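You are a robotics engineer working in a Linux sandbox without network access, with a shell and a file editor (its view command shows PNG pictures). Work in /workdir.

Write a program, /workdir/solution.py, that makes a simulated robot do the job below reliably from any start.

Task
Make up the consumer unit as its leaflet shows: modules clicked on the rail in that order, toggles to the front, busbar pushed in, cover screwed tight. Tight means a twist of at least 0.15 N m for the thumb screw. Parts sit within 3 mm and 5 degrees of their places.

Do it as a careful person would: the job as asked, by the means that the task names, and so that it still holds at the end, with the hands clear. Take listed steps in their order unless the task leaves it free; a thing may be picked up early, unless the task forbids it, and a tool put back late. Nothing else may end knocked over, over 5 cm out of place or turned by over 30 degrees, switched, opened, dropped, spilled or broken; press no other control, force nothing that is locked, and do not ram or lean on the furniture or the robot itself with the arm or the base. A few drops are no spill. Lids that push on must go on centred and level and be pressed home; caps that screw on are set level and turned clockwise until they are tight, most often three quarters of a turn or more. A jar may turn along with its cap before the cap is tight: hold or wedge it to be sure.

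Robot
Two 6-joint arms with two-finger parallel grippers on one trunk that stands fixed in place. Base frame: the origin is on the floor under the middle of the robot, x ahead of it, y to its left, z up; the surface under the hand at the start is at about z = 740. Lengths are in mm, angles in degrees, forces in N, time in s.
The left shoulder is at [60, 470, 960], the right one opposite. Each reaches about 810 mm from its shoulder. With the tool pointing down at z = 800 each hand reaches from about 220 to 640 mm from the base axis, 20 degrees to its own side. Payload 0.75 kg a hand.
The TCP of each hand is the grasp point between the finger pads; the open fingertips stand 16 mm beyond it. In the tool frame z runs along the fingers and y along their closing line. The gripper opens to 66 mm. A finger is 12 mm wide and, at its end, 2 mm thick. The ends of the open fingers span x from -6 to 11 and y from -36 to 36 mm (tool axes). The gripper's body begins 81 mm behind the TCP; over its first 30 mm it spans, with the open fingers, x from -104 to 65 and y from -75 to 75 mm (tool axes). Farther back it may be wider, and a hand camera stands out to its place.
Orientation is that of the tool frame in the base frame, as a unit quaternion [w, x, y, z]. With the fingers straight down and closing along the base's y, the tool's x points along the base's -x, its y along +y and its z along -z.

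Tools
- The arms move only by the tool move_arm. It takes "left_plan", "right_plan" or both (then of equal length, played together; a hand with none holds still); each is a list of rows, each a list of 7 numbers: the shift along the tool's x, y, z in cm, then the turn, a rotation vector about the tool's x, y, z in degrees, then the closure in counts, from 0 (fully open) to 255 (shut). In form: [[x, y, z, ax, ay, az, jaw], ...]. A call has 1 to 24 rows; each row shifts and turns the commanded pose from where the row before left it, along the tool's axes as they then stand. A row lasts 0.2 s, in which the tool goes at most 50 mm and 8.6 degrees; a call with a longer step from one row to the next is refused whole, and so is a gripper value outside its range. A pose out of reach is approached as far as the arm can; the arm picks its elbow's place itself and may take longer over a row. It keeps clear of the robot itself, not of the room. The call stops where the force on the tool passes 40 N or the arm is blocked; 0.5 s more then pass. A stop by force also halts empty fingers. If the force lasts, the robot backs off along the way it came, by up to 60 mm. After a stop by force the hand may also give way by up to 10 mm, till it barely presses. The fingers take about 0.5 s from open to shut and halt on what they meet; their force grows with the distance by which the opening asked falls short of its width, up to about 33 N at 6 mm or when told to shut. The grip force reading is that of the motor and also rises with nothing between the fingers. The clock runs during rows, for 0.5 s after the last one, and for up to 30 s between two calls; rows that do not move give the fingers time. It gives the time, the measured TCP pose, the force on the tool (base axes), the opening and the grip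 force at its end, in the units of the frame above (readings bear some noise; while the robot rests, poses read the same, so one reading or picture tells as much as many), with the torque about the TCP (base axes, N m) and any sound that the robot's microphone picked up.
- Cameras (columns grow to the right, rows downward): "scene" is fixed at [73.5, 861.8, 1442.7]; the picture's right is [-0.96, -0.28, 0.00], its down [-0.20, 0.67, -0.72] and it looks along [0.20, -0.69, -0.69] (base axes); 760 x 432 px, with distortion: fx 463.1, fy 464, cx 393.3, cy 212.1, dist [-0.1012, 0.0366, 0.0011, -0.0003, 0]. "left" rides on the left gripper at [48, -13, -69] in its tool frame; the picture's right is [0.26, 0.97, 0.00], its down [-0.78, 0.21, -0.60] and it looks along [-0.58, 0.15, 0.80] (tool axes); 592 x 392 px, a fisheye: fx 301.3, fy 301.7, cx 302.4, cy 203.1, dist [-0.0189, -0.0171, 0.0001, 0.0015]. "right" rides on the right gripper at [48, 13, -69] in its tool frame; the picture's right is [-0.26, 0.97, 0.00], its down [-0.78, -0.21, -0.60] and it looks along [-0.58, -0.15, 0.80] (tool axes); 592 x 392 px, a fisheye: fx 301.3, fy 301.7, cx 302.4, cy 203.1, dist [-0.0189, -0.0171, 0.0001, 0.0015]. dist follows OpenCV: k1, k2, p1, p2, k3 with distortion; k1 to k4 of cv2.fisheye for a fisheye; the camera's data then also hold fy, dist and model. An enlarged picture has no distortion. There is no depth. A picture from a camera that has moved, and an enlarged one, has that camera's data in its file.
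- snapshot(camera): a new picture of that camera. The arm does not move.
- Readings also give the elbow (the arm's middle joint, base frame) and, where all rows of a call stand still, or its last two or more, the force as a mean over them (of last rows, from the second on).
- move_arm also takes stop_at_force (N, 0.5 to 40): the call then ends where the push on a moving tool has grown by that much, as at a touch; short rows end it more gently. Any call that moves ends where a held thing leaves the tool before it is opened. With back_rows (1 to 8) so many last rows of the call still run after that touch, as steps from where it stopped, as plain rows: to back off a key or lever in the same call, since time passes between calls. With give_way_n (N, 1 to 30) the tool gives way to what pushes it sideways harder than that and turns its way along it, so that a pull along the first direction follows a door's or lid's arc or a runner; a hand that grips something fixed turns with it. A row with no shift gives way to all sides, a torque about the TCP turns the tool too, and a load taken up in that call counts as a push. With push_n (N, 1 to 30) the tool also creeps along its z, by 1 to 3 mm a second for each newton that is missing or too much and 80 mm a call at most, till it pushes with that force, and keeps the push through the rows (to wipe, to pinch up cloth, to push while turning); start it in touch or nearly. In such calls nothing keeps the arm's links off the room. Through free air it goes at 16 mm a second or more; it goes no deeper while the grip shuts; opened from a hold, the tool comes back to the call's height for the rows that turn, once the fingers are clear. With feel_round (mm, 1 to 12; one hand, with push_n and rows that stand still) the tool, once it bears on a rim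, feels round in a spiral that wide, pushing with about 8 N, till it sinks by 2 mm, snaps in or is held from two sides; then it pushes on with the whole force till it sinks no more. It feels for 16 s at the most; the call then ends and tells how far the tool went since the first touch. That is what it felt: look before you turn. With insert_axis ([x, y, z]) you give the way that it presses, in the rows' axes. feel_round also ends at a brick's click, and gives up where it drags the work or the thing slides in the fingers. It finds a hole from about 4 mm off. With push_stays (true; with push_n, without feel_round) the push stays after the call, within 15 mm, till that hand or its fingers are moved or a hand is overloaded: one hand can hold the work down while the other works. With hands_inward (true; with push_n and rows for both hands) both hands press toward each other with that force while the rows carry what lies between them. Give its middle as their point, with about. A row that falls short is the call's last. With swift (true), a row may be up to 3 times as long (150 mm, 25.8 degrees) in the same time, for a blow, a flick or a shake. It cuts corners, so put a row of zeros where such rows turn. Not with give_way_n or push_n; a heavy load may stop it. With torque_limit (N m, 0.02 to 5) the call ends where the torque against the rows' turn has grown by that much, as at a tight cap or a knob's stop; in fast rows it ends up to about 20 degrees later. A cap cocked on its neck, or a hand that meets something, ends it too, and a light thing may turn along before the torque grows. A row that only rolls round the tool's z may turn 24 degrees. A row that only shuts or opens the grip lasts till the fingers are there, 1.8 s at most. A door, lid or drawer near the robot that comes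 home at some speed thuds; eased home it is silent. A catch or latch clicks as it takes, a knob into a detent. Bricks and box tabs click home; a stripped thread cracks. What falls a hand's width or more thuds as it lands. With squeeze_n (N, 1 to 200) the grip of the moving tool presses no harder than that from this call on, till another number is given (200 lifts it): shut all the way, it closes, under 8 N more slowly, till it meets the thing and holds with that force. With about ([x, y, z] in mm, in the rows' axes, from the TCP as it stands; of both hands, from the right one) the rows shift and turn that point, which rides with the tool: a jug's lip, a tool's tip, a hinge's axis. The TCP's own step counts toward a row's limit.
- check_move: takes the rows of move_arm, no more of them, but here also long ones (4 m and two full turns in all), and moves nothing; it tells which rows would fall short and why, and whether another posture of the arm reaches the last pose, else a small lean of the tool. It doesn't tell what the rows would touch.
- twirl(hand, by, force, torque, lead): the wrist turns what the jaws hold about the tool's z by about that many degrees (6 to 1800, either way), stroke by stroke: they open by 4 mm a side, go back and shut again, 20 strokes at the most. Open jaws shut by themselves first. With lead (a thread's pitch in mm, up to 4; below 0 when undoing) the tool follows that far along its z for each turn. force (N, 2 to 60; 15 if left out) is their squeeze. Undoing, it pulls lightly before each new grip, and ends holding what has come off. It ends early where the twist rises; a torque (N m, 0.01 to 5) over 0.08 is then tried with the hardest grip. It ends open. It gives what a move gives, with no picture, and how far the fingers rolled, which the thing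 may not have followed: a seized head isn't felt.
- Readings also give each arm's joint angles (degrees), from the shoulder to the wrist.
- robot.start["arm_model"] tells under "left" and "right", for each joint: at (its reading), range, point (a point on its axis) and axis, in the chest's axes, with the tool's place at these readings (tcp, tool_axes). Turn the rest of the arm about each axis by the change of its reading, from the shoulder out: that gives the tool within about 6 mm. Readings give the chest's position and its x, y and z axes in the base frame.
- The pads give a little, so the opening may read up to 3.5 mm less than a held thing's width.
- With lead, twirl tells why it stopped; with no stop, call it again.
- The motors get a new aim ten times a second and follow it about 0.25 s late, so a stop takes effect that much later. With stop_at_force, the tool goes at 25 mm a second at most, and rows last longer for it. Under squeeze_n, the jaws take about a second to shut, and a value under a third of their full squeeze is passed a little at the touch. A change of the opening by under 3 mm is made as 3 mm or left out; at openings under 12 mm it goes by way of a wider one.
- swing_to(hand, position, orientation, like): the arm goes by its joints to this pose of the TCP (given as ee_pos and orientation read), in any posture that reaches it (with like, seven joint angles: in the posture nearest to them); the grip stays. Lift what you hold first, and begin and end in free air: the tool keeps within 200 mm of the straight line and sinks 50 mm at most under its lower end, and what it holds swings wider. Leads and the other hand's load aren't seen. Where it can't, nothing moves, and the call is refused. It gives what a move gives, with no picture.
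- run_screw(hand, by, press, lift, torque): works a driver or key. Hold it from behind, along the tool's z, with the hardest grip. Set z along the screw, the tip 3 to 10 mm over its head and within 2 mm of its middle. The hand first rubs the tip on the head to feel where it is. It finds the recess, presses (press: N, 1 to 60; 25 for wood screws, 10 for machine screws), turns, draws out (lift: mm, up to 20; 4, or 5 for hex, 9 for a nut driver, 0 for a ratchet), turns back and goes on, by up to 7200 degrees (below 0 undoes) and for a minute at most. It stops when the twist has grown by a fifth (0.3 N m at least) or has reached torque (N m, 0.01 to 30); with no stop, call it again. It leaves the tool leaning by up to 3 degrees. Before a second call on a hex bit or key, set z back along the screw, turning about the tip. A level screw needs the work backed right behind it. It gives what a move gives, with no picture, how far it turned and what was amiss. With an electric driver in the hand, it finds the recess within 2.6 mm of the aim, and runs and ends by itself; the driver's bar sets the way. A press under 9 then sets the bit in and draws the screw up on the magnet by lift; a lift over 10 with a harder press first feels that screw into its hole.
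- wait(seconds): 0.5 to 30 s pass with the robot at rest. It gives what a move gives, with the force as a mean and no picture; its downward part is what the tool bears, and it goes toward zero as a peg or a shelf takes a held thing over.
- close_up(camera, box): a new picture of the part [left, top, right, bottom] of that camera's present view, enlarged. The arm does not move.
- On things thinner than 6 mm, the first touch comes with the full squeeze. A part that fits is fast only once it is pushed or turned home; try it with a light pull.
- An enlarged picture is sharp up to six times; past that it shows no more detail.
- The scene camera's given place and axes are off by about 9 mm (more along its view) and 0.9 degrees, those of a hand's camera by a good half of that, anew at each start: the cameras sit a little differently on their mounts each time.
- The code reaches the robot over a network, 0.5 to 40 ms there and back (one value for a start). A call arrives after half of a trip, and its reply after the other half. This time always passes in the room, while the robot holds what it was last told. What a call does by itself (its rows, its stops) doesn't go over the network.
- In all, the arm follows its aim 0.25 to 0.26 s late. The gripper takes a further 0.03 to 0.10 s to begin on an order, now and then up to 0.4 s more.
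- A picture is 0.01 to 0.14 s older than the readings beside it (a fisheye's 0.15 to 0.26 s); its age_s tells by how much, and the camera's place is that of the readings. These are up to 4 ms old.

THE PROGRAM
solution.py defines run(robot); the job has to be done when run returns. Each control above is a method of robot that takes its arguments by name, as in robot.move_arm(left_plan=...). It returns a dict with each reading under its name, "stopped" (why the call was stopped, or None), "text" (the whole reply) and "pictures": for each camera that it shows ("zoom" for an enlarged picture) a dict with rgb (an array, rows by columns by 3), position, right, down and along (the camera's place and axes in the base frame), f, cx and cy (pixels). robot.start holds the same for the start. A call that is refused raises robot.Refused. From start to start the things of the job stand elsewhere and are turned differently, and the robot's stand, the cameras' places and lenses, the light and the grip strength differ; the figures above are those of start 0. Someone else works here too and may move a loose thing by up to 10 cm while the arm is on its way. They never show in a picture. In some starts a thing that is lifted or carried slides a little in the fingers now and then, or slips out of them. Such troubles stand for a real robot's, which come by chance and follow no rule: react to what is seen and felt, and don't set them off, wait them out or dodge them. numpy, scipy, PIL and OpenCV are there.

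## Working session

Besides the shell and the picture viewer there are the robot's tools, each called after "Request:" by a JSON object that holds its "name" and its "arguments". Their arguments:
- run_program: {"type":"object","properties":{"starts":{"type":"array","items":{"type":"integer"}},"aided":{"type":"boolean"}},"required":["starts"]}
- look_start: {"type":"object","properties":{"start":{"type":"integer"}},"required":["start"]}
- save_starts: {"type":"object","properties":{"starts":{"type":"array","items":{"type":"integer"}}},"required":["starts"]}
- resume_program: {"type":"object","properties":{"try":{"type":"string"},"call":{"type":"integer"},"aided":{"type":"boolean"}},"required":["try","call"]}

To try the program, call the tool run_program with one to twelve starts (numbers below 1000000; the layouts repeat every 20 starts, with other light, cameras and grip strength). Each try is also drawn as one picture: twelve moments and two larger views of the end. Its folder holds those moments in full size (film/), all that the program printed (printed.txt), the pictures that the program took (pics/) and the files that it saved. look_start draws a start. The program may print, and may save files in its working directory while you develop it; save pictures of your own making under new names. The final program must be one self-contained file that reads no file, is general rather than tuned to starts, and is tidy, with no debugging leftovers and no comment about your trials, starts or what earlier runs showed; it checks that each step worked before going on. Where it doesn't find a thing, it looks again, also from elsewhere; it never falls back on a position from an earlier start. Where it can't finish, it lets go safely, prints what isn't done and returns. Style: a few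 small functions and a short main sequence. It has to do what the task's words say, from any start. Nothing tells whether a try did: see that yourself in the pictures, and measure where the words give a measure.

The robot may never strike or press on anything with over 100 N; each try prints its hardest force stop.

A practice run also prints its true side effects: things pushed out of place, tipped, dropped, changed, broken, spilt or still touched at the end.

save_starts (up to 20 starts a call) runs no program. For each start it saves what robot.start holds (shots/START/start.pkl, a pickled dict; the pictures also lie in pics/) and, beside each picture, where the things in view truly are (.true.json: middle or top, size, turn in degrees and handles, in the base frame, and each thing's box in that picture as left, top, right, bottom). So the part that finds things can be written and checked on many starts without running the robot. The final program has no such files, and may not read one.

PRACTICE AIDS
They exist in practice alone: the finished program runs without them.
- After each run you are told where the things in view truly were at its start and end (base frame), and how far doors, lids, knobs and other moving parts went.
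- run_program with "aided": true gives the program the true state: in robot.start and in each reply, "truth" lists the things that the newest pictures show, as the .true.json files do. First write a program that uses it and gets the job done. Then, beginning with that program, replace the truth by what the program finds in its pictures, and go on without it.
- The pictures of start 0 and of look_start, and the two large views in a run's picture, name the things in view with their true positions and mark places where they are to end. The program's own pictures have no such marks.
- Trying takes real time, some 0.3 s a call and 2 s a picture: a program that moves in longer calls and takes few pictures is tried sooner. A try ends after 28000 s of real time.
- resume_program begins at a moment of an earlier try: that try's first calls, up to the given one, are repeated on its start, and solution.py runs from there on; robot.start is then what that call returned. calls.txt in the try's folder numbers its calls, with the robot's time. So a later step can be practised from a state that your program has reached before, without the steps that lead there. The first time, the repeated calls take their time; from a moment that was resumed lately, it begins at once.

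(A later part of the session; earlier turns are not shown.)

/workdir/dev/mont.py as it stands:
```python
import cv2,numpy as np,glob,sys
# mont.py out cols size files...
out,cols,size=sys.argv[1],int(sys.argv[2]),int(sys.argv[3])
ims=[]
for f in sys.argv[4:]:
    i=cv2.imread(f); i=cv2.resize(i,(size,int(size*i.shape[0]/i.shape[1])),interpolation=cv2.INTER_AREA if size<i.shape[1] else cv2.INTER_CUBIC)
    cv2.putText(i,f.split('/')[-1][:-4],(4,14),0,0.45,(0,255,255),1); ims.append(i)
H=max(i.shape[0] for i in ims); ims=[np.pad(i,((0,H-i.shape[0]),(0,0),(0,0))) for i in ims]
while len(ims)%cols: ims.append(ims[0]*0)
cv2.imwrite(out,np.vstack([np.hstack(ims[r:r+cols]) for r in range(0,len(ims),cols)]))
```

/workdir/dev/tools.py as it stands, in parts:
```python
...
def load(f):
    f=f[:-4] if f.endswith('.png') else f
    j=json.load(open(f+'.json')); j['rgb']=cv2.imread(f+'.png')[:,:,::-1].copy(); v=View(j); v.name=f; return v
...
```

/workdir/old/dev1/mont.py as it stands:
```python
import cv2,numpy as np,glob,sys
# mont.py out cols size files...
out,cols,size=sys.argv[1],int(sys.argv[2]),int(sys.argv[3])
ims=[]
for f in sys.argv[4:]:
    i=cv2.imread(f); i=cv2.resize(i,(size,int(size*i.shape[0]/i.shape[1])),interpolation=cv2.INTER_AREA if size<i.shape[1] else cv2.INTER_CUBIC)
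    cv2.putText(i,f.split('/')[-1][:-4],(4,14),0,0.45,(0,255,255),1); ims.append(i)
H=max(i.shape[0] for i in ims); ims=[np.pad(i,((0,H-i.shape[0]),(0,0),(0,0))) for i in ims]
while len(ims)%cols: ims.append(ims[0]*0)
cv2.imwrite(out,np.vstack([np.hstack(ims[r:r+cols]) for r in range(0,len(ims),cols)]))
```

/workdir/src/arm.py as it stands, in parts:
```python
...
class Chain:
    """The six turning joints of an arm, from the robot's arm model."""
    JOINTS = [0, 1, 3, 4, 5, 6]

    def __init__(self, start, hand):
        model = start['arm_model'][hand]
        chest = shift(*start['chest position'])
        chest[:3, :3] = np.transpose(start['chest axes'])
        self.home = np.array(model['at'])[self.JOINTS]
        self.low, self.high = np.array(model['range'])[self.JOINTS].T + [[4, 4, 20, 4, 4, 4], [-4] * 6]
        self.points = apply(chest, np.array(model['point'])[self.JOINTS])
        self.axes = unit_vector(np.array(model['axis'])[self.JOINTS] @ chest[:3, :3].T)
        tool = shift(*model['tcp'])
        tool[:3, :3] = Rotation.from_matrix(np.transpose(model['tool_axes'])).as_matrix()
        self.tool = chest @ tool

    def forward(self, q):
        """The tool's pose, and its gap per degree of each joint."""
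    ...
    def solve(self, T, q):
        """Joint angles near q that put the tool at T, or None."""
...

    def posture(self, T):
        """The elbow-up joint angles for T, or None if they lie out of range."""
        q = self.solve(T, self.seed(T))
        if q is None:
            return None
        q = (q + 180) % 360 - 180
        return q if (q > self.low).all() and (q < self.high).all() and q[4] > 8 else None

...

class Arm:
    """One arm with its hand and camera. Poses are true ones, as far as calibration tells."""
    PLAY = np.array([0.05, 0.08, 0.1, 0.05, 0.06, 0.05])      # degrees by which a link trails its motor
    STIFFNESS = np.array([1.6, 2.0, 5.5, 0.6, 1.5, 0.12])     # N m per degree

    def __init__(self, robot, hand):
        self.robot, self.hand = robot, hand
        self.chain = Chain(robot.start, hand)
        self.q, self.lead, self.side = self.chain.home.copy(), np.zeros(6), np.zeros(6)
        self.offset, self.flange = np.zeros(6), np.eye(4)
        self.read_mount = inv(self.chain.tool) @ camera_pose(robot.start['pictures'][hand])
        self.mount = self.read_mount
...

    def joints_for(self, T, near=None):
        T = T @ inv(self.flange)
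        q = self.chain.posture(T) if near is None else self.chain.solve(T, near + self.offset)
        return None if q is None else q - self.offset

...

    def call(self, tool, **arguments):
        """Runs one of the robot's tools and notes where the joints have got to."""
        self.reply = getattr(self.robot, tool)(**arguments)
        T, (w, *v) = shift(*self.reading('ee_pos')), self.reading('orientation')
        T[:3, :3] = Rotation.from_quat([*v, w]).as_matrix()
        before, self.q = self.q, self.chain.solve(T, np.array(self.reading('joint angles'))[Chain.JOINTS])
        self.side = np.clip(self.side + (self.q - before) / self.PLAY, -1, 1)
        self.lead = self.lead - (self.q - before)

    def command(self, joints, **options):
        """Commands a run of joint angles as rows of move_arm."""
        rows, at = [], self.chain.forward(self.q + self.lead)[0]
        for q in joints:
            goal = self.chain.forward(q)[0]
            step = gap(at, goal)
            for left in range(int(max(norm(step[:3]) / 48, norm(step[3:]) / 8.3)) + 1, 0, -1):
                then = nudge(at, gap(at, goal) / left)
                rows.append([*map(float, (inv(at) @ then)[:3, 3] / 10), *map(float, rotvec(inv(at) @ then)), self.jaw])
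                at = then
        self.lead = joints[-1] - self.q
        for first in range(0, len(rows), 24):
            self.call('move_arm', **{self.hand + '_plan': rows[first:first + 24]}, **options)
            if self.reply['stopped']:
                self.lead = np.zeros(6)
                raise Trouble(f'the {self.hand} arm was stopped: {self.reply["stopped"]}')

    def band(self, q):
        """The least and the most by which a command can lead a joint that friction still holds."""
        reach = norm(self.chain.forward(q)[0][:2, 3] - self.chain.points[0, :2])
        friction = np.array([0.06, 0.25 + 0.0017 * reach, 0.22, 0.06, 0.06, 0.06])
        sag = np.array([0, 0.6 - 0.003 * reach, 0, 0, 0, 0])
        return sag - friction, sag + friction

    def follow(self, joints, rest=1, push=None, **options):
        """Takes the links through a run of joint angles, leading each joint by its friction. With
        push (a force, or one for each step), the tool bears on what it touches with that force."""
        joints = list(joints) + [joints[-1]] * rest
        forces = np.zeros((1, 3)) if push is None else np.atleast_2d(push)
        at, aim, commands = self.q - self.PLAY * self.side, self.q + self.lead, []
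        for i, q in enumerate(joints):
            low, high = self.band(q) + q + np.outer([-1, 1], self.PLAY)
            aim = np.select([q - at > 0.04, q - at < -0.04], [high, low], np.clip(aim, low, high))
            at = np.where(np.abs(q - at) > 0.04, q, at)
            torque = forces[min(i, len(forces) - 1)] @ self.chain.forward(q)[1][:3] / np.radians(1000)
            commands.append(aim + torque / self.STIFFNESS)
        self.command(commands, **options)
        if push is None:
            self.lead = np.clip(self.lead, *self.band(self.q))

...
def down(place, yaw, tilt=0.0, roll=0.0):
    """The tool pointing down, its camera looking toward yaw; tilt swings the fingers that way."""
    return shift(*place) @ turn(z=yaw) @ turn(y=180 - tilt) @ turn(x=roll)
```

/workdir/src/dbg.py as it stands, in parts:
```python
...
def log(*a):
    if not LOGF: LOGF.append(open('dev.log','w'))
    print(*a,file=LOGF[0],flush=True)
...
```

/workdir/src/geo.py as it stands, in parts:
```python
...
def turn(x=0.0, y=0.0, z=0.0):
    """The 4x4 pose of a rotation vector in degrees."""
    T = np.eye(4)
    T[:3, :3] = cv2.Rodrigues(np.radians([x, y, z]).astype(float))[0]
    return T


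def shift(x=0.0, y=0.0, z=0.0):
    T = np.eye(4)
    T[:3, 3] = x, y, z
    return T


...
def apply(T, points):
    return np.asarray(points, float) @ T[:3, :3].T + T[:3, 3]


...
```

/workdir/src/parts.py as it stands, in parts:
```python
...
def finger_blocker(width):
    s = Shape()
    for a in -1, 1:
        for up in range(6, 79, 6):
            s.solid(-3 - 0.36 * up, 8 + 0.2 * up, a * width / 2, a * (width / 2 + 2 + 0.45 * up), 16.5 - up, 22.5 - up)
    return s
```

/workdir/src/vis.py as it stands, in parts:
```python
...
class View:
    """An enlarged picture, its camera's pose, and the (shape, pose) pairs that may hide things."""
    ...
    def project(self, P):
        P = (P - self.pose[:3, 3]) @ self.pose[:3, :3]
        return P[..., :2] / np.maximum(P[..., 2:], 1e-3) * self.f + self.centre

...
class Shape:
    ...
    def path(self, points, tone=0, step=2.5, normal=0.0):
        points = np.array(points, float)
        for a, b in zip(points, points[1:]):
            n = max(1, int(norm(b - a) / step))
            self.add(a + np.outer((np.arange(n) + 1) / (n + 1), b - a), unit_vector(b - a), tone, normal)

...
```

View /workdir/tmp/a.png

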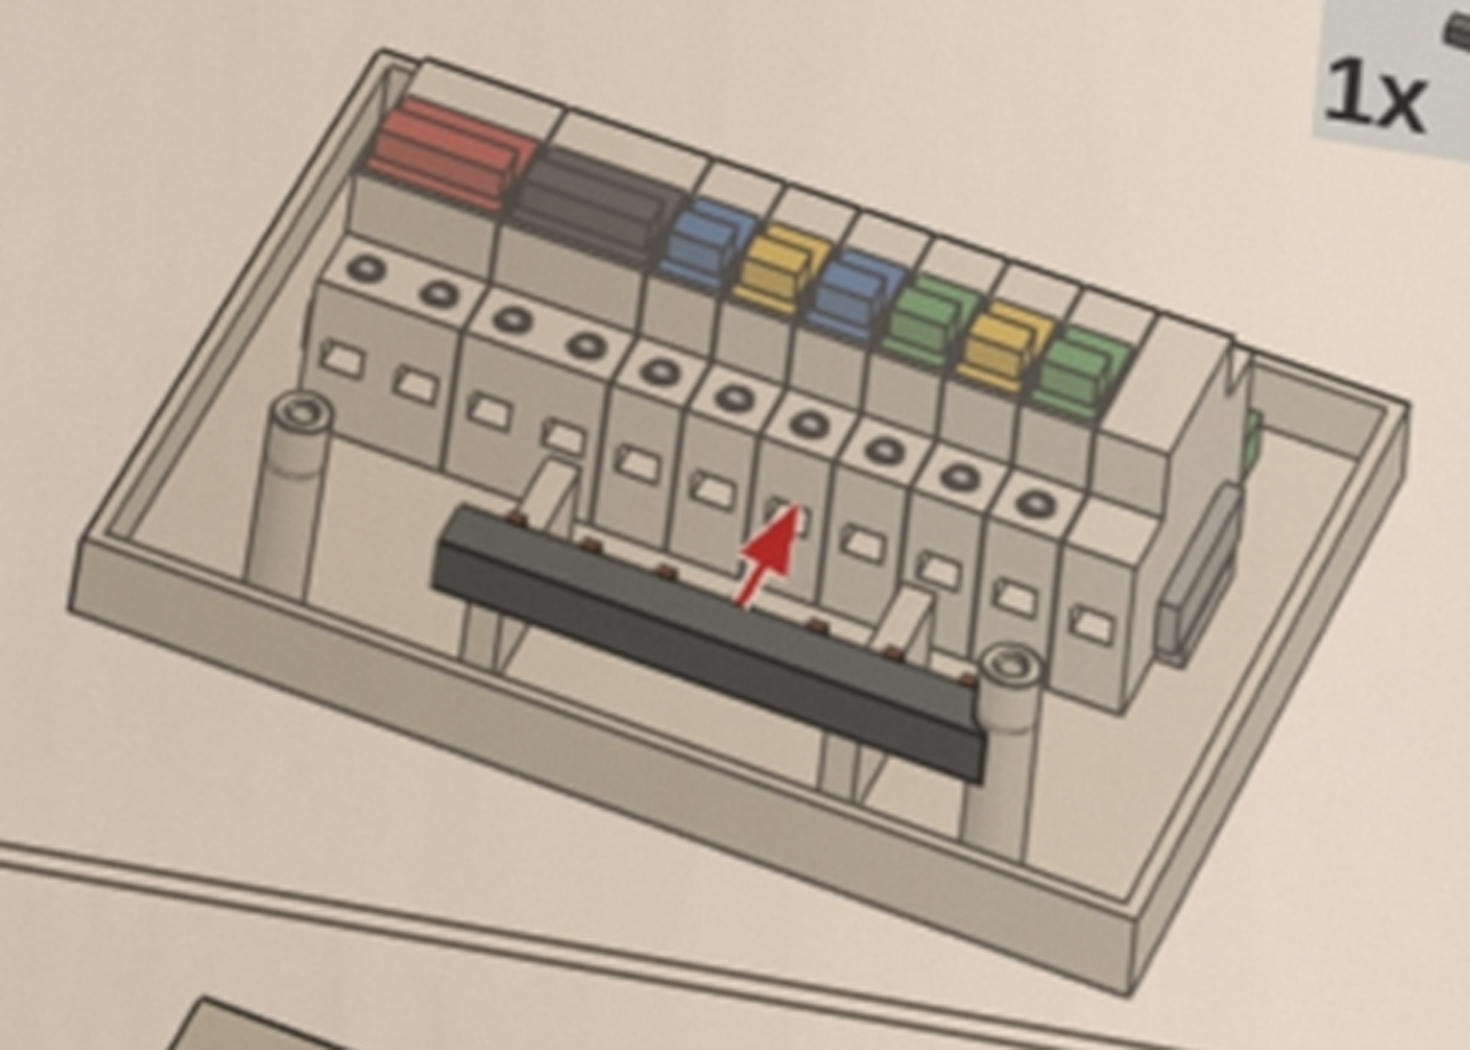

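```bash
cd /workdir && ls shots/0 shots/0/pics && python3 -c "
import json,glob,numpy as np,pickle
for s in range(20):
    T={}
    for f in glob.glob(f'shots/{s}/pics/*.true.json'):
        d=json.load(open(f)); d=d if isinstance(d,list) else d.get('things',d)
        for t in d: T[(t['name'],tuple(np.round(t['centre'])))]=t
    out=[]
    for (n,c),t in sorted(T.items()):
        if n in('thumb screw','comb busbar','consumer unit','unit cover') or t['tilt']:
            l=np.hypot(c[0]-60,c[1]-470); r=np.hypot(c[0]-60,c[1]+470)
            out.append('%s(%d,%d y%d%s)L%d R%d'%(n.split()[-1 if n[0] in 'tcu' else 0],c[0],c[1],t['yaw'],' T%d'%t['tilt'] if t['tilt'] else '',l,r))
    print(s,' '.join(out))
"
```

```text
shots/0:
pics
start.pkl

shots/0/pics:
000_left.json
000_left.png
000_left.true.json
000_right.json
000_right.png
000_right.true.json
000_scene.json
000_scene.png
000_scene.true.json
0 busbar(453,191 y-91)L481 R769 unit(303,163 y-91)L391 R678 screw(447,86 y-91)L545 R677 screw(471,34 y-124 T90)L599 R650 cover(317,448 y-91)L257 R953
1 black(311,-134 y-114 T90)L654 R419 busbar(521,336 y-90)L480 R928 unit(361,275 y-90)L358 R803 screw(505,146 y-90)L550 R759 screw(505,199 y-90)L521 R803 cover(372,560 y-90)L324 R1076
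2 busbar(486,211 y-89)L498 R803 unit(336,180 y-89)L400 R706 screw(482,53 y-89)L593 R672 screw(482,106 y-89)L557 R714 cover(343,465 y-89)L283 R976
3 busbar(463,350 y-90)L420 R913 unit(333,316 y-90)L313 R832 screw(459,192 y-90)L486 R772 screw(459,245 y-90)L458 R818 cover(322,604 y-90)L294 R1105
4 busbar(447,207 y-88)L467 R779 unit(298,173 y-88)L380 R685 screw(445,102 y-88)L532 R689 screw(447,49 y-88)L571 R647 cover(299,458 y-88)L239 R958
5 busbar(497,198 y-89)L514 R798 unit(347,166 y-89)L418 R697 screw(493,93 y-89)L574 R710 screw(494,40 y-89)L610 R669 cover(353,451 y-89)L293 R966
6 busbar(448,150 y-90)L502 R731 unit(298,120 y-90)L423 R636 red(317,-286 y-65 T90)L798 R316 screw(443,-8 y-90)L612 R600 screw(443,45 y-90)L572 R641 cover(308,405 y-90)L256 R909
7 black(384,-261 y-78 T90)L799 R385 busbar(498,187 y-88)L521 R789 unit(349,153 y-88)L428 R686 screw(496,82 y-88)L583 R703 screw(498,29 y-88)L621 R663 cover(351,438 y-88)L292 R953
8 busbar(495,325 y-90)L458 R906 unit(345,295 y-90)L334 R816 screw(490,167 y-90)L526 R768 screw(490,220 y-90)L497 R813 cover(355,580 y-90)L314 R1090
9 busbar(529,301 y-83)L498 R902 unit(398,268 y-92)L393 R811 red(569,-60 y-2 T75)L734 R653 screw(538,135 y-92)L583 R771 screw(540,188 y-92)L556 R814 cover(419,553 y-92)L368 R1084
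10 black(286,-273 y-102 T90)L776 R299 busbar(484,194 y-68)L505 R787 unit(334,139 y-90)L429 R667 screw(479,10 y-90)L622 R637 screw(479,63 y-90)L584 R677 cover(346,424 y-90)L289 R938
11 busbar(441,221 y88)L455 R789 unit(304,169 y-90)L387 R684 screw(448,41 y-90)L578 R641 screw(448,94 y-90)L540 R684 cover(347,469 y-90)L287 R981
12 busbar(489,273 y-90)L472 R857 unit(339,244 y-90)L359 R766 screw(484,115 y-90)L552 R722 screw(484,168 y-90)L520 R766 cover(351,529 y-90)L296 R1040
13 busbar(454,294 y-92)L431 R859 unit(303,269 y-92)L315 R777 red(297,-160 y-92 T79)L673 R390 screw(444,136 y-92)L508 R717 screw(446,189 y-92)L477 R763 cover(353,550 y76)L303 R1061
14 busbar(505,199 y-89)L521 R803 unit(356,165 y-89)L425 R700 screw(502,94 y-89)L580 R716 screw(504,9 y170 T90)L640 R653 cover(360,451 y-89)L300 R968
15 busbar(450,391 y-90)L397 R945 unit(300,360 y-90)L264 R864 screw(445,286 y-90)L426 R848 screw(446,233 y-90)L452 R802 cover(308,645 y-90)L303 R1142
16 busbar(439,150 y-89)L496 R726 unit(290,117 y-89)L421 R630 screw(436,45 y-89)L567 R637 screw(437,-8 y-89)L608 R596 cover(294,402 y-89)L243 R902
17 busbar(510,264 y-90)L494 R860 unit(360,234 y-90)L381 R765 screw(505,106 y-90)L574 R727 screw(505,159 y-90)L542 R770 cover(369,519 y-90)L312 R1036
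18 busbar(486,185 y69)L512 R781 unit(337,132 y-91)L437 R662 screw(481,2 y-91)L629 R632 screw(481,55 y-91)L591 R672 cover(352,417 y-91)L296 R933
19 busbar(442,360 y-90)L397 R913 unit(292,330 y-90)L270 R832 screw(438,202 y-90)L463 R771 screw(438,255 y-90)L434 R817 cover(301,615 y-90)L281 R1111
```

```bash
cd /workdir && cat > tmp/v.py <<'E'
import sys; sys.path.insert(0,'/workdir/src')
from dbg import *
LOG,U,tr=pickle.load(open('runs/011_start16/log.pkl','rb'))
print([(l['tag'],l['rgb'].shape) for l in LOG])
for t in tr: print(t)
ims=[cv2.resize(l['rgb'][:,:,::-1],(500,500)) for l in LOG if l['tag'] in('over','cover','back','mod')]
while len(ims)%3: ims.append(ims[0]*0)
cv2.imwrite('tmp/a.png',np.vstack([np.hstack(ims[i:i+3]) for i in range(0,len(ims),3)]))
E
python3 tmp/v.py
```

```text
[('leaf', (592, 592, 3)), ('over', (592, 592, 3)), ('cal', (592, 592, 3)), ('cal', (592, 592, 3)), ('cal', (592, 592, 3)), ('cal', (592, 592, 3)), ('cal', (592, 592, 3)), ('cover', (592, 592, 3)), ('back', (592, 592, 3)), ('cal', (592, 592, 3)), ('cal', (592, 592, 3)), ('cal', (592, 592, 3)), ('cal', (592, 592, 3)), ('cal', (592, 592, 3)), ('mod', (592, 592, 3)), ('mod', (592, 592, 3))]
{'name': 'consumer unit', 'centre': [290.0, 117.0, 779.0], 'size': [250.0, 190.0, 60.0], 'yaw': -89.0, 'tilt': 0, 'foot_top_z': [749.0, 809.0]}
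{'name': 'comb busbar', 'centre': [439.0, 150.0, 756.0], 'size': [130.0, 24.0, 14.0], 'yaw': -89.0, 'tilt': 0, 'foot_top_z': [749.0, 763.0]}
{'name': 'unit cover', 'centre': [294.0, 402.0, 778.0], 'size': [250.0, 190.0, 58.0], 'yaw': -89.0, 'tilt': 0, 'foot_top_z': [749.0, 806.0]}
{'name': 'red main switch', 'centre': [398.0, -71.0, 785.0], 'size': [35.0, 82.0, 73.0], 'yaw': -89.0, 'tilt': 0, 'foot_top_z': [749.0, 821.0]}
{'name': 'black trip switch', 'centre': [264.0, -124.0, 785.0], 'size': [35.0, 82.0, 73.0], 'yaw': -89.0, 'tilt': 0, 'foot_top_z': [749.0, 821.0]}
{'name': 'blue breaker', 'centre': [401.0, -181.0, 785.0], 'size': [17.0, 82.0, 73.0], 'yaw': -89.0, 'tilt': 0, 'foot_top_z': [749.0, 821.0]}
{'name': 'yellow breaker', 'centre': [403.0, -276.0, 785.0], 'size': [17.0, 82.0, 73.0], 'yaw': -89.0, 'tilt': 0, 'foot_top_z': [749.0, 821.0]}
{'name': 'blue breaker', 'centre': [267.0, -234.0, 785.0], 'size': [17.0, 82.0, 73.0], 'yaw': -89.0, 'tilt': 0, 'foot_top_z': [749.0, 821.0]}
{'name': 'green breaker', 'centre': [400.0, -131.0, 785.0], 'size': [17.0, 82.0, 73.0], 'yaw': -89.0, 'tilt': 0, 'foot_top_z': [749.0, 821.0]}
{'name': 'yellow breaker', 'centre': [263.0, -64.0, 785.0], 'size': [17.0, 82.0, 73.0], 'yaw': -89.0, 'tilt': 0, 'foot_top_z': [749.0, 821.0]}
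{'name': 'green breaker', 'centre': [266.0, -184.0, 785.0], 'size': [17.0, 82.0, 73.0], 'yaw': -89.0, 'tilt': 0, 'foot_top_z': [749.0, 821.0]}
{'name': 'blank module', 'centre': [402.0, -231.0, 781.0], 'size': [17.0, 82.0, 64.0], 'yaw': -89.0, 'tilt': 0, 'foot_top_z': [749.0, 812.0]}
{'name': 'thumb screw', 'centre': [436.0, 45.0, 765.0], 'size': [23.0, 23.0, 28.0], 'yaw': -89.0, 'tilt': 0, 'foot_top_z': [751.0, 779.0]}
{'name': 'thumb screw', 'centre': [437.0, -8.0, 765.0], 'size': [23.0, 23.0, 28.0], 'yaw': -89.0, 'tilt': 0, 'foot_top_z': [751.0, 779.0]}
{'name': 'consumer unit kit board', 'centre': [320.0, 117.0, 751.0], 'size': [840.0, 300.0, 23.0], 'yaw': -89.0, 'tilt': 0, 'foot_top_z': [740.0, 763.0]}
{'name': 'consumer unit leaflet', 'centre': [637.0, 57.0, 873.0], 'size': [420.0, 193.0, 265.0], 'yaw': -98.0, 'tilt': 0, 'foot_top_z': [740.0, 1005.0]}
```

View /workdir/tmp/a.png

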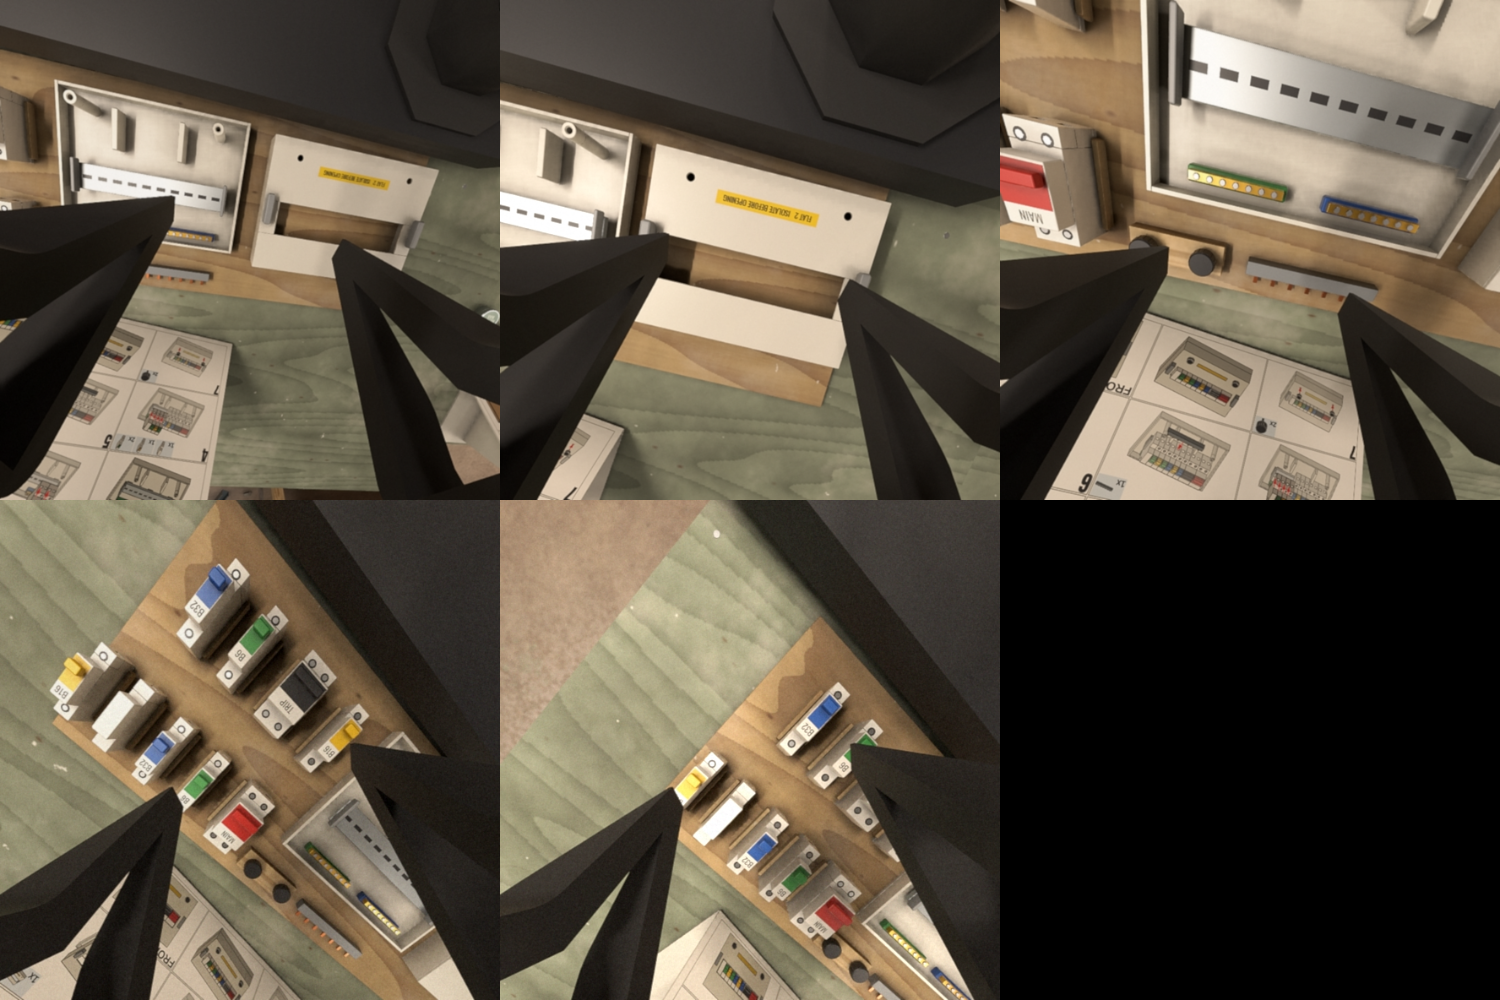

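```bash
cd /workdir && python3 -c "
import pickle,sys,numpy as np,time
sys.path.insert(0,'src')
from dbg import *
for s in (0,7):
  st=pickle.load(open(f'shots/{s}/start.pkl','rb'))
  for h in 'left','right':
    c=Chain(st,h)
    print(h,c.home,c.low,c.high); 
    # zero pose
    T,points,axes=np.eye(4),[],[]
    for point,axis,angle in zip(c.points,c.axes,0-c.home):
        points.append(apply(T,point)); axes.append(T[:3,:3]@axis)
        step=turn(*(axis*angle)); step[:3,3]=point-step[:3,:3]@point; T=T@step
    print(np.c_[points,axes]); print(T@c.tool)
t=time.time()
for i in range(100): c.posture(down([300,-100,850],i))
print((time.time()-t)*10,'ms')
"
```

```text
left [51.36 14.41 71.47  0.08 94.92 51.32] [-171. -100.   22. -171. -101. -171.] [171.  66. 174. 171. 122. 171.]
[[  60.    470.    911.9     0.      0.     -1.  ]
 [  60.    470.    959.9     0.      1.      0.  ]
 [ 119.57  469.95 1259.86    0.      1.      0.  ]
 [ 119.54  470.   1459.88   -0.      0.     -1.  ]
 [ 119.52  470.02 1559.88   -0.      1.     -0.  ]
 [ 119.54  470.07 1664.69   -0.     -0.     -1.  ]]
[[   1.      0.     -0.    119.52]
 [  -0.      1.      0.    470.02]
 [   0.     -0.      1.   1759.7 ]
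 [   0.      0.      0.      1.  ]]
right [61.04 20.3  65.66  0.03 94.84 60.95] [-171. -100.   22. -171. -101. -171.] [171.  66. 174. 171. 122. 171.]
[[  60.   -470.    911.8     0.      0.      1.  ]
 [  60.   -470.    959.9    -0.      1.      0.  ]
 [ 119.51 -469.99 1259.88   -0.      1.      0.  ]
 [ 119.5  -469.99 1459.92    0.     -0.      1.  ]
 [ 119.55 -469.99 1559.93   -0.      1.      0.  ]
 [ 119.56 -470.07 1664.64    0.     -0.      1.  ]]
[[   1.     -0.     -0.    119.58]
 [   0.      1.     -0.   -470.02]
 [   0.      0.      1.   1759.65]
 [   0.      0.      0.      1.  ]]
left [38.07 15.5  82.91  0.04 82.23 37.89] [-171. -100.   22. -171. -101. -171.] [171.  66. 174. 171. 122. 171.]
[[  60.    469.9   912.      0.      0.     -1.  ]
 [  60.    469.9   960.     -0.      1.      0.  ]
 [ 119.54  469.92 1260.02   -0.      1.      0.  ]
 [ 119.58  469.93 1460.06    0.      0.     -1.  ]
 [ 119.56  469.88 1560.     -0.      1.      0.  ]
 [ 119.47  469.86 1664.7    -0.      0.     -1.  ]]
[[   1.      0.     -0.    119.4 ]
 [  -0.      1.     -0.    469.95]
 [   0.      0.      1.   1759.71]
 [   0.      0.      0.      1.  ]]
right [51.36 14.12 82.56 -0.08 83.93 51.38] [-171. -100.   22. -171. -101. -171.] [171.  66. 174. 171. 122. 171.]
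[[  60.   -470.1   911.9     0.      0.      1.  ]
 [  60.   -470.1   960.      0.      1.      0.  ]
 [ 119.6  -470.11 1260.      0.      1.     -0.  ]
 [ 119.54 -470.11 1459.93   -0.      0.      1.  ]
 [ 119.61 -470.07 1559.94    0.      1.     -0.  ]
 [ 119.65 -470.08 1664.65   -0.      0.      1.  ]]
[[   1.     -0.     -0.    119.52]
 [   0.      1.      0.   -470.01]
 [   0.     -0.      1.   1759.65]
 [   0.      0.      0.      1.  ]]
0.922248363494873 ms
```

```bash
cd /workdir && cp -r src old/src_ctx2 && python3 - <<'E'
import re
s=open('src/arm.py').read()
a=s.index("    def posture(self, T):"); b=s.index("class Arm:")
s=s[:a]+'''    def postures(self, T):
        """The elbow-up joint angles for a stack of tool poses; NaN where there are none in range."""
        shoulder, elbow, wrist = self.points[[1, 2, 4]]
        upper, fore = norm(elbow - shoulder), norm(wrist - elbow)
        w = T[..., :3, 3] - norm(self.tool[:3, 3] - wrist) * T[..., :3, 2] - shoulder
        bearing = np.arctan2(w[..., 1], w[..., 0])
        bend = np.arccos(np.clip(((w ** 2).sum(-1) - upper ** 2 - fore ** 2) / (2 * upper * fore), -1, 1))
        lean = np.arccos(w[..., 2] / norm(w, axis=-1)) - np.arctan2(fore * np.sin(bend), upper + fore * np.cos(bend))
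        M = Rotation.from_euler('yz', np.c_[np.ravel(lean + bend), np.ravel(bearing)]).inv().as_matrix()
        M = M.reshape(*bend.shape, 3, 3) @ T[..., :3, :3]
        hand = self.axes[0, 2]
        q = np.degrees(np.stack([hand * bearing, lean, bend, hand * np.arctan2(M[..., 1, 2], M[..., 0, 2]),
                                 np.arccos(M[..., 2, 2].clip(-1, 1)), hand * np.arctan2(M[..., 2, 1], -M[..., 2, 0])], -1))
        q += [0, -self.CRANK, self.CRANK, 0, 0, 0]
        return np.where(((q > self.LOW) & (q < self.HIGH)).all(-1, keepdims=True), q, np.nan)


'''+s[b:]
s=s.replace('''    JOINTS = [0, 1, 3, 4, 5, 6]
''','''    JOINTS = [0, 1, 3, 4, 5, 6]
    LOW, HIGH = np.array([[-120, -60, 22, -120, 8, -171], [120, 66, 170, 120, 122, 171]])
    CRANK = 11.24           # degrees by which the upper arm is cranked at the elbow
''')
s=s.replace('''        self.low, self.high = np.array(model['range'])[self.JOINTS].T + [[4, 4, 20, 4, 4, 4], [-4] * 6]
''','')
s=s.replace("np.array([1.6, 2.0, 5.5, 0.6, 1.5, 0.12])     #","np.array([2.5, 3.2, 8.8, 1.0, 2.4, 0.2])      #")
a=s.index("    def joints_for(self"); b=s.index("    def call(self")
s=s[:a]+'''    def postures(self, T):
        return self.chain.postures(T @ inv(self.flange)) - self.offset

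    def joints_for(self, T, near=None):
        q = self.postures(T) if near is None else near
        q = None if np.isnan(q[0]) else self.chain.solve(T @ inv(self.flange), q + self.offset)
        return None if q is None else q - self.offset

'''+s[b:]
s=s.replace('''            torque = forces[min(i, len(forces) - 1)] @ self.chain.forward(q)[1][:3] / np.radians(1000)
            commands.append(aim + torque / self.STIFFNESS)
''','''            commands.append(aim + self.strain(q, push))
''').replace('''        forces = np.zeros((1, 3)) if push is None else np.atleast_2d(push)
''','').replace("for i, q in enumerate(joints):\n            low","for q in joints:\n            low").replace("def follow(self, joints, rest=1, push=None, **options):","def follow(self, joints, rest=1, push=(0, 0, 0), **options):").replace("        if push is None:\n            self.lead","        if not np.any(push):\n            self.lead").replace('''With
        push (a force, or one for each step), the tool bears on what it touches with that force."""''','''With
        push, the tool bears with that force on what it touches."""''')
s=s.replace('''    def follow(self''','''    def strain(self, q, force):
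        """The degrees by which each command has to lead for the tool to press with the force."""
        return np.asarray(force) @ self.chain.forward(q)[1][:3] / np.radians(1000) / self.STIFFNESS

    def press(self, force=(0, 0, 0), **options):
        """Bears on what the tool touches from where it stands; with no force, lets up."""
        (low, high), strain = self.band(self.q), self.strain(self.q, force)
        self.command([self.q + strain + low + (high - low) * np.clip(0.5 + 5 * strain, 0, 1)] * 2, **options)

    def follow(self''')
open('src/arm.py','w').write(s)
E
python3 -c "
import pickle,sys,numpy as np,time
sys.path.insert(0,'src')
from dbg import *
st=pickle.load(open(f'shots/3/start.pkl','rb'))
rng=np.random.default_rng(0)
for h in 'left','right':
    c=Chain(st,h); Q=rng.uniform(c.LOW+1,c.HIGH-1,(300,6)); Q[:,1]=rng.uniform(0,60,300); Q[:,2]=rng.uniform(25,120,300)
    T=np.array([c.forward(q)[0] for q in Q]); P=c.postures(T); print(np.isnan(P[:,0]).sum(),np.nanmax(abs(P-Q),0), c.postures(T[0]),Q[0])
    t=time.time(); c.postures(np.tile(T,(300,1,1))); print(time.time()-t)
"
```

```text
0 [0.03 0.08 0.2  0.39 0.13 0.43] [  32.59    3.81   27.83 -115.09  100.09  140.31] [  32.6     3.75   27.96 -115.07  100.09  140.34]
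0.10704493522644043
0 [0.03 0.09 0.15 0.4  0.1  0.43] [-23.84  33.31  36.86 101.02  36.11 152.14] [-23.82  33.31  36.87 101.07  36.05 152.04]
0.08647489547729492
```

```bash
cd /workdir && cat > tmp/v.py <<'E'
import sys; sys.path.insert(0,'/workdir/src')
from dbg import *
def load(s):
    LOG,U,tr=pickle.load(open(f'runs/011_start{s}/log.pkl','rb'))
    V=[]
    for l in LOG:
        v=View(dict(rgb=l['rgb'],f=l['f'],cx=l['c'][0],cy=l['c'][1]),l['pose'],[(finger_blocker(l['width']),l['tool'])]); v.tag=l['tag']; V.append(v)
    return V,U,tr
def rect(v,B,z,x0,x1,y0,y1,k):
    X,Y=np.meshgrid(np.arange(x0,x1,1/k),np.arange(y1,y0,-1/k)); uv=v.project(apply(B,np.stack([X,Y,X*0+z],-1)))
    return cv2.remap(v.rgb[:,:,::-1],uv.astype(np.float32),None,cv2.INTER_CUBIC)
if __name__=='__main__':
    ims=[]
    for s in 16,2:
        V,U,tr=load(s); B=U@shift(0,30,0)
        for v in [v for v in V if v.tag=='mod'][:2]:
            im=rect(v,B,10,30,440,-160,160,1.8)
            for x in range(50,440,50): cv2.line(im,(int((x-30)*1.8),0),(int((x-30)*1.8),12),(0,255,255)); cv2.putText(im,str(x),(int((x-30)*1.8),24),0,.4,(0,255,255))
            for y in range(-150,160,50): cv2.line(im,(0,int((160-y)*1.8)),(12,int((160-y)*1.8)),(0,255,255)); cv2.putText(im,str(y),(14,int((160-y)*1.8)),0,.4,(0,255,255))
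            ims.append(im)
    cv2.imwrite('tmp/a.png',np.vstack([np.hstack(ims[:2]),np.hstack(ims[2:])]))
E
python3 tmp/v.py
```

```text
(no output)
```

View /workdir/tmp/a.png

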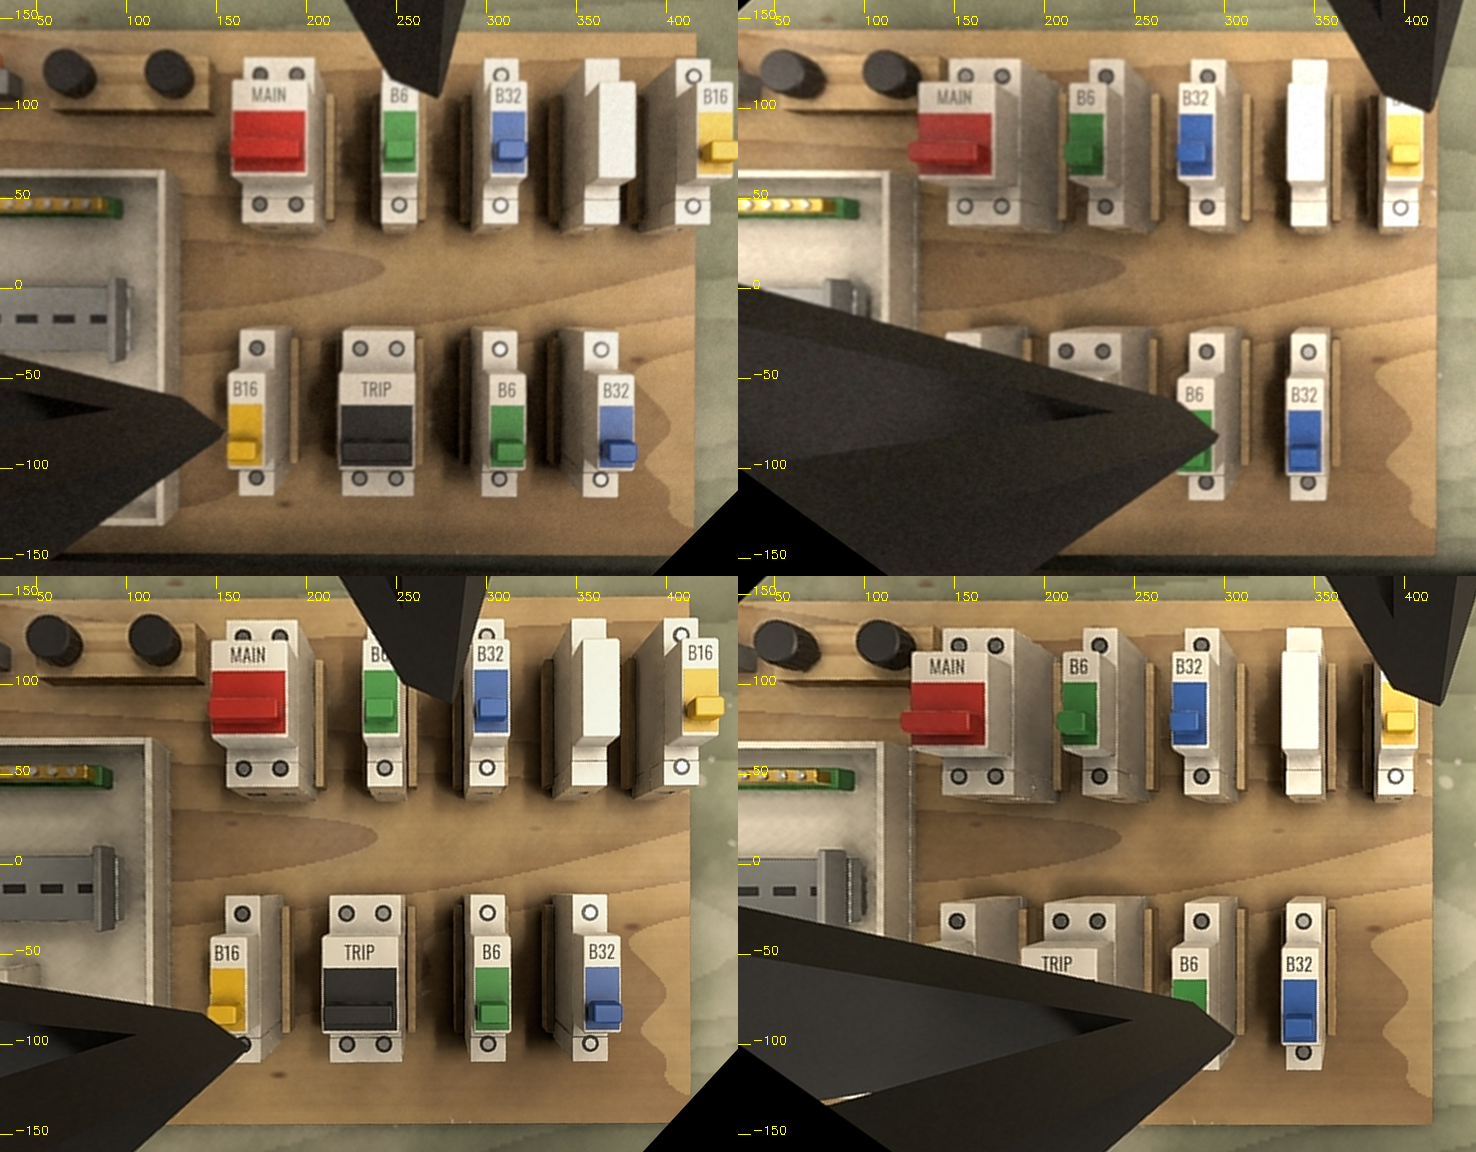

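```bash
cd /workdir && python3 -c "
import cv2,glob,numpy as np
fs=sorted(glob.glob('runs/015_start15/film/*.png')); print([ (f[-10:],cv2.imread(f).shape) for f in fs[:2]])
"; python3 dev/mont.py tmp/a.png 2 760 runs/015_start15/film/0{2,4,6}_*.png runs/015_start15/film/11_*.png
```

```text
[('00_26s.png', (400, 640, 3)), ('01_32s.png', (400, 640, 3))]
```

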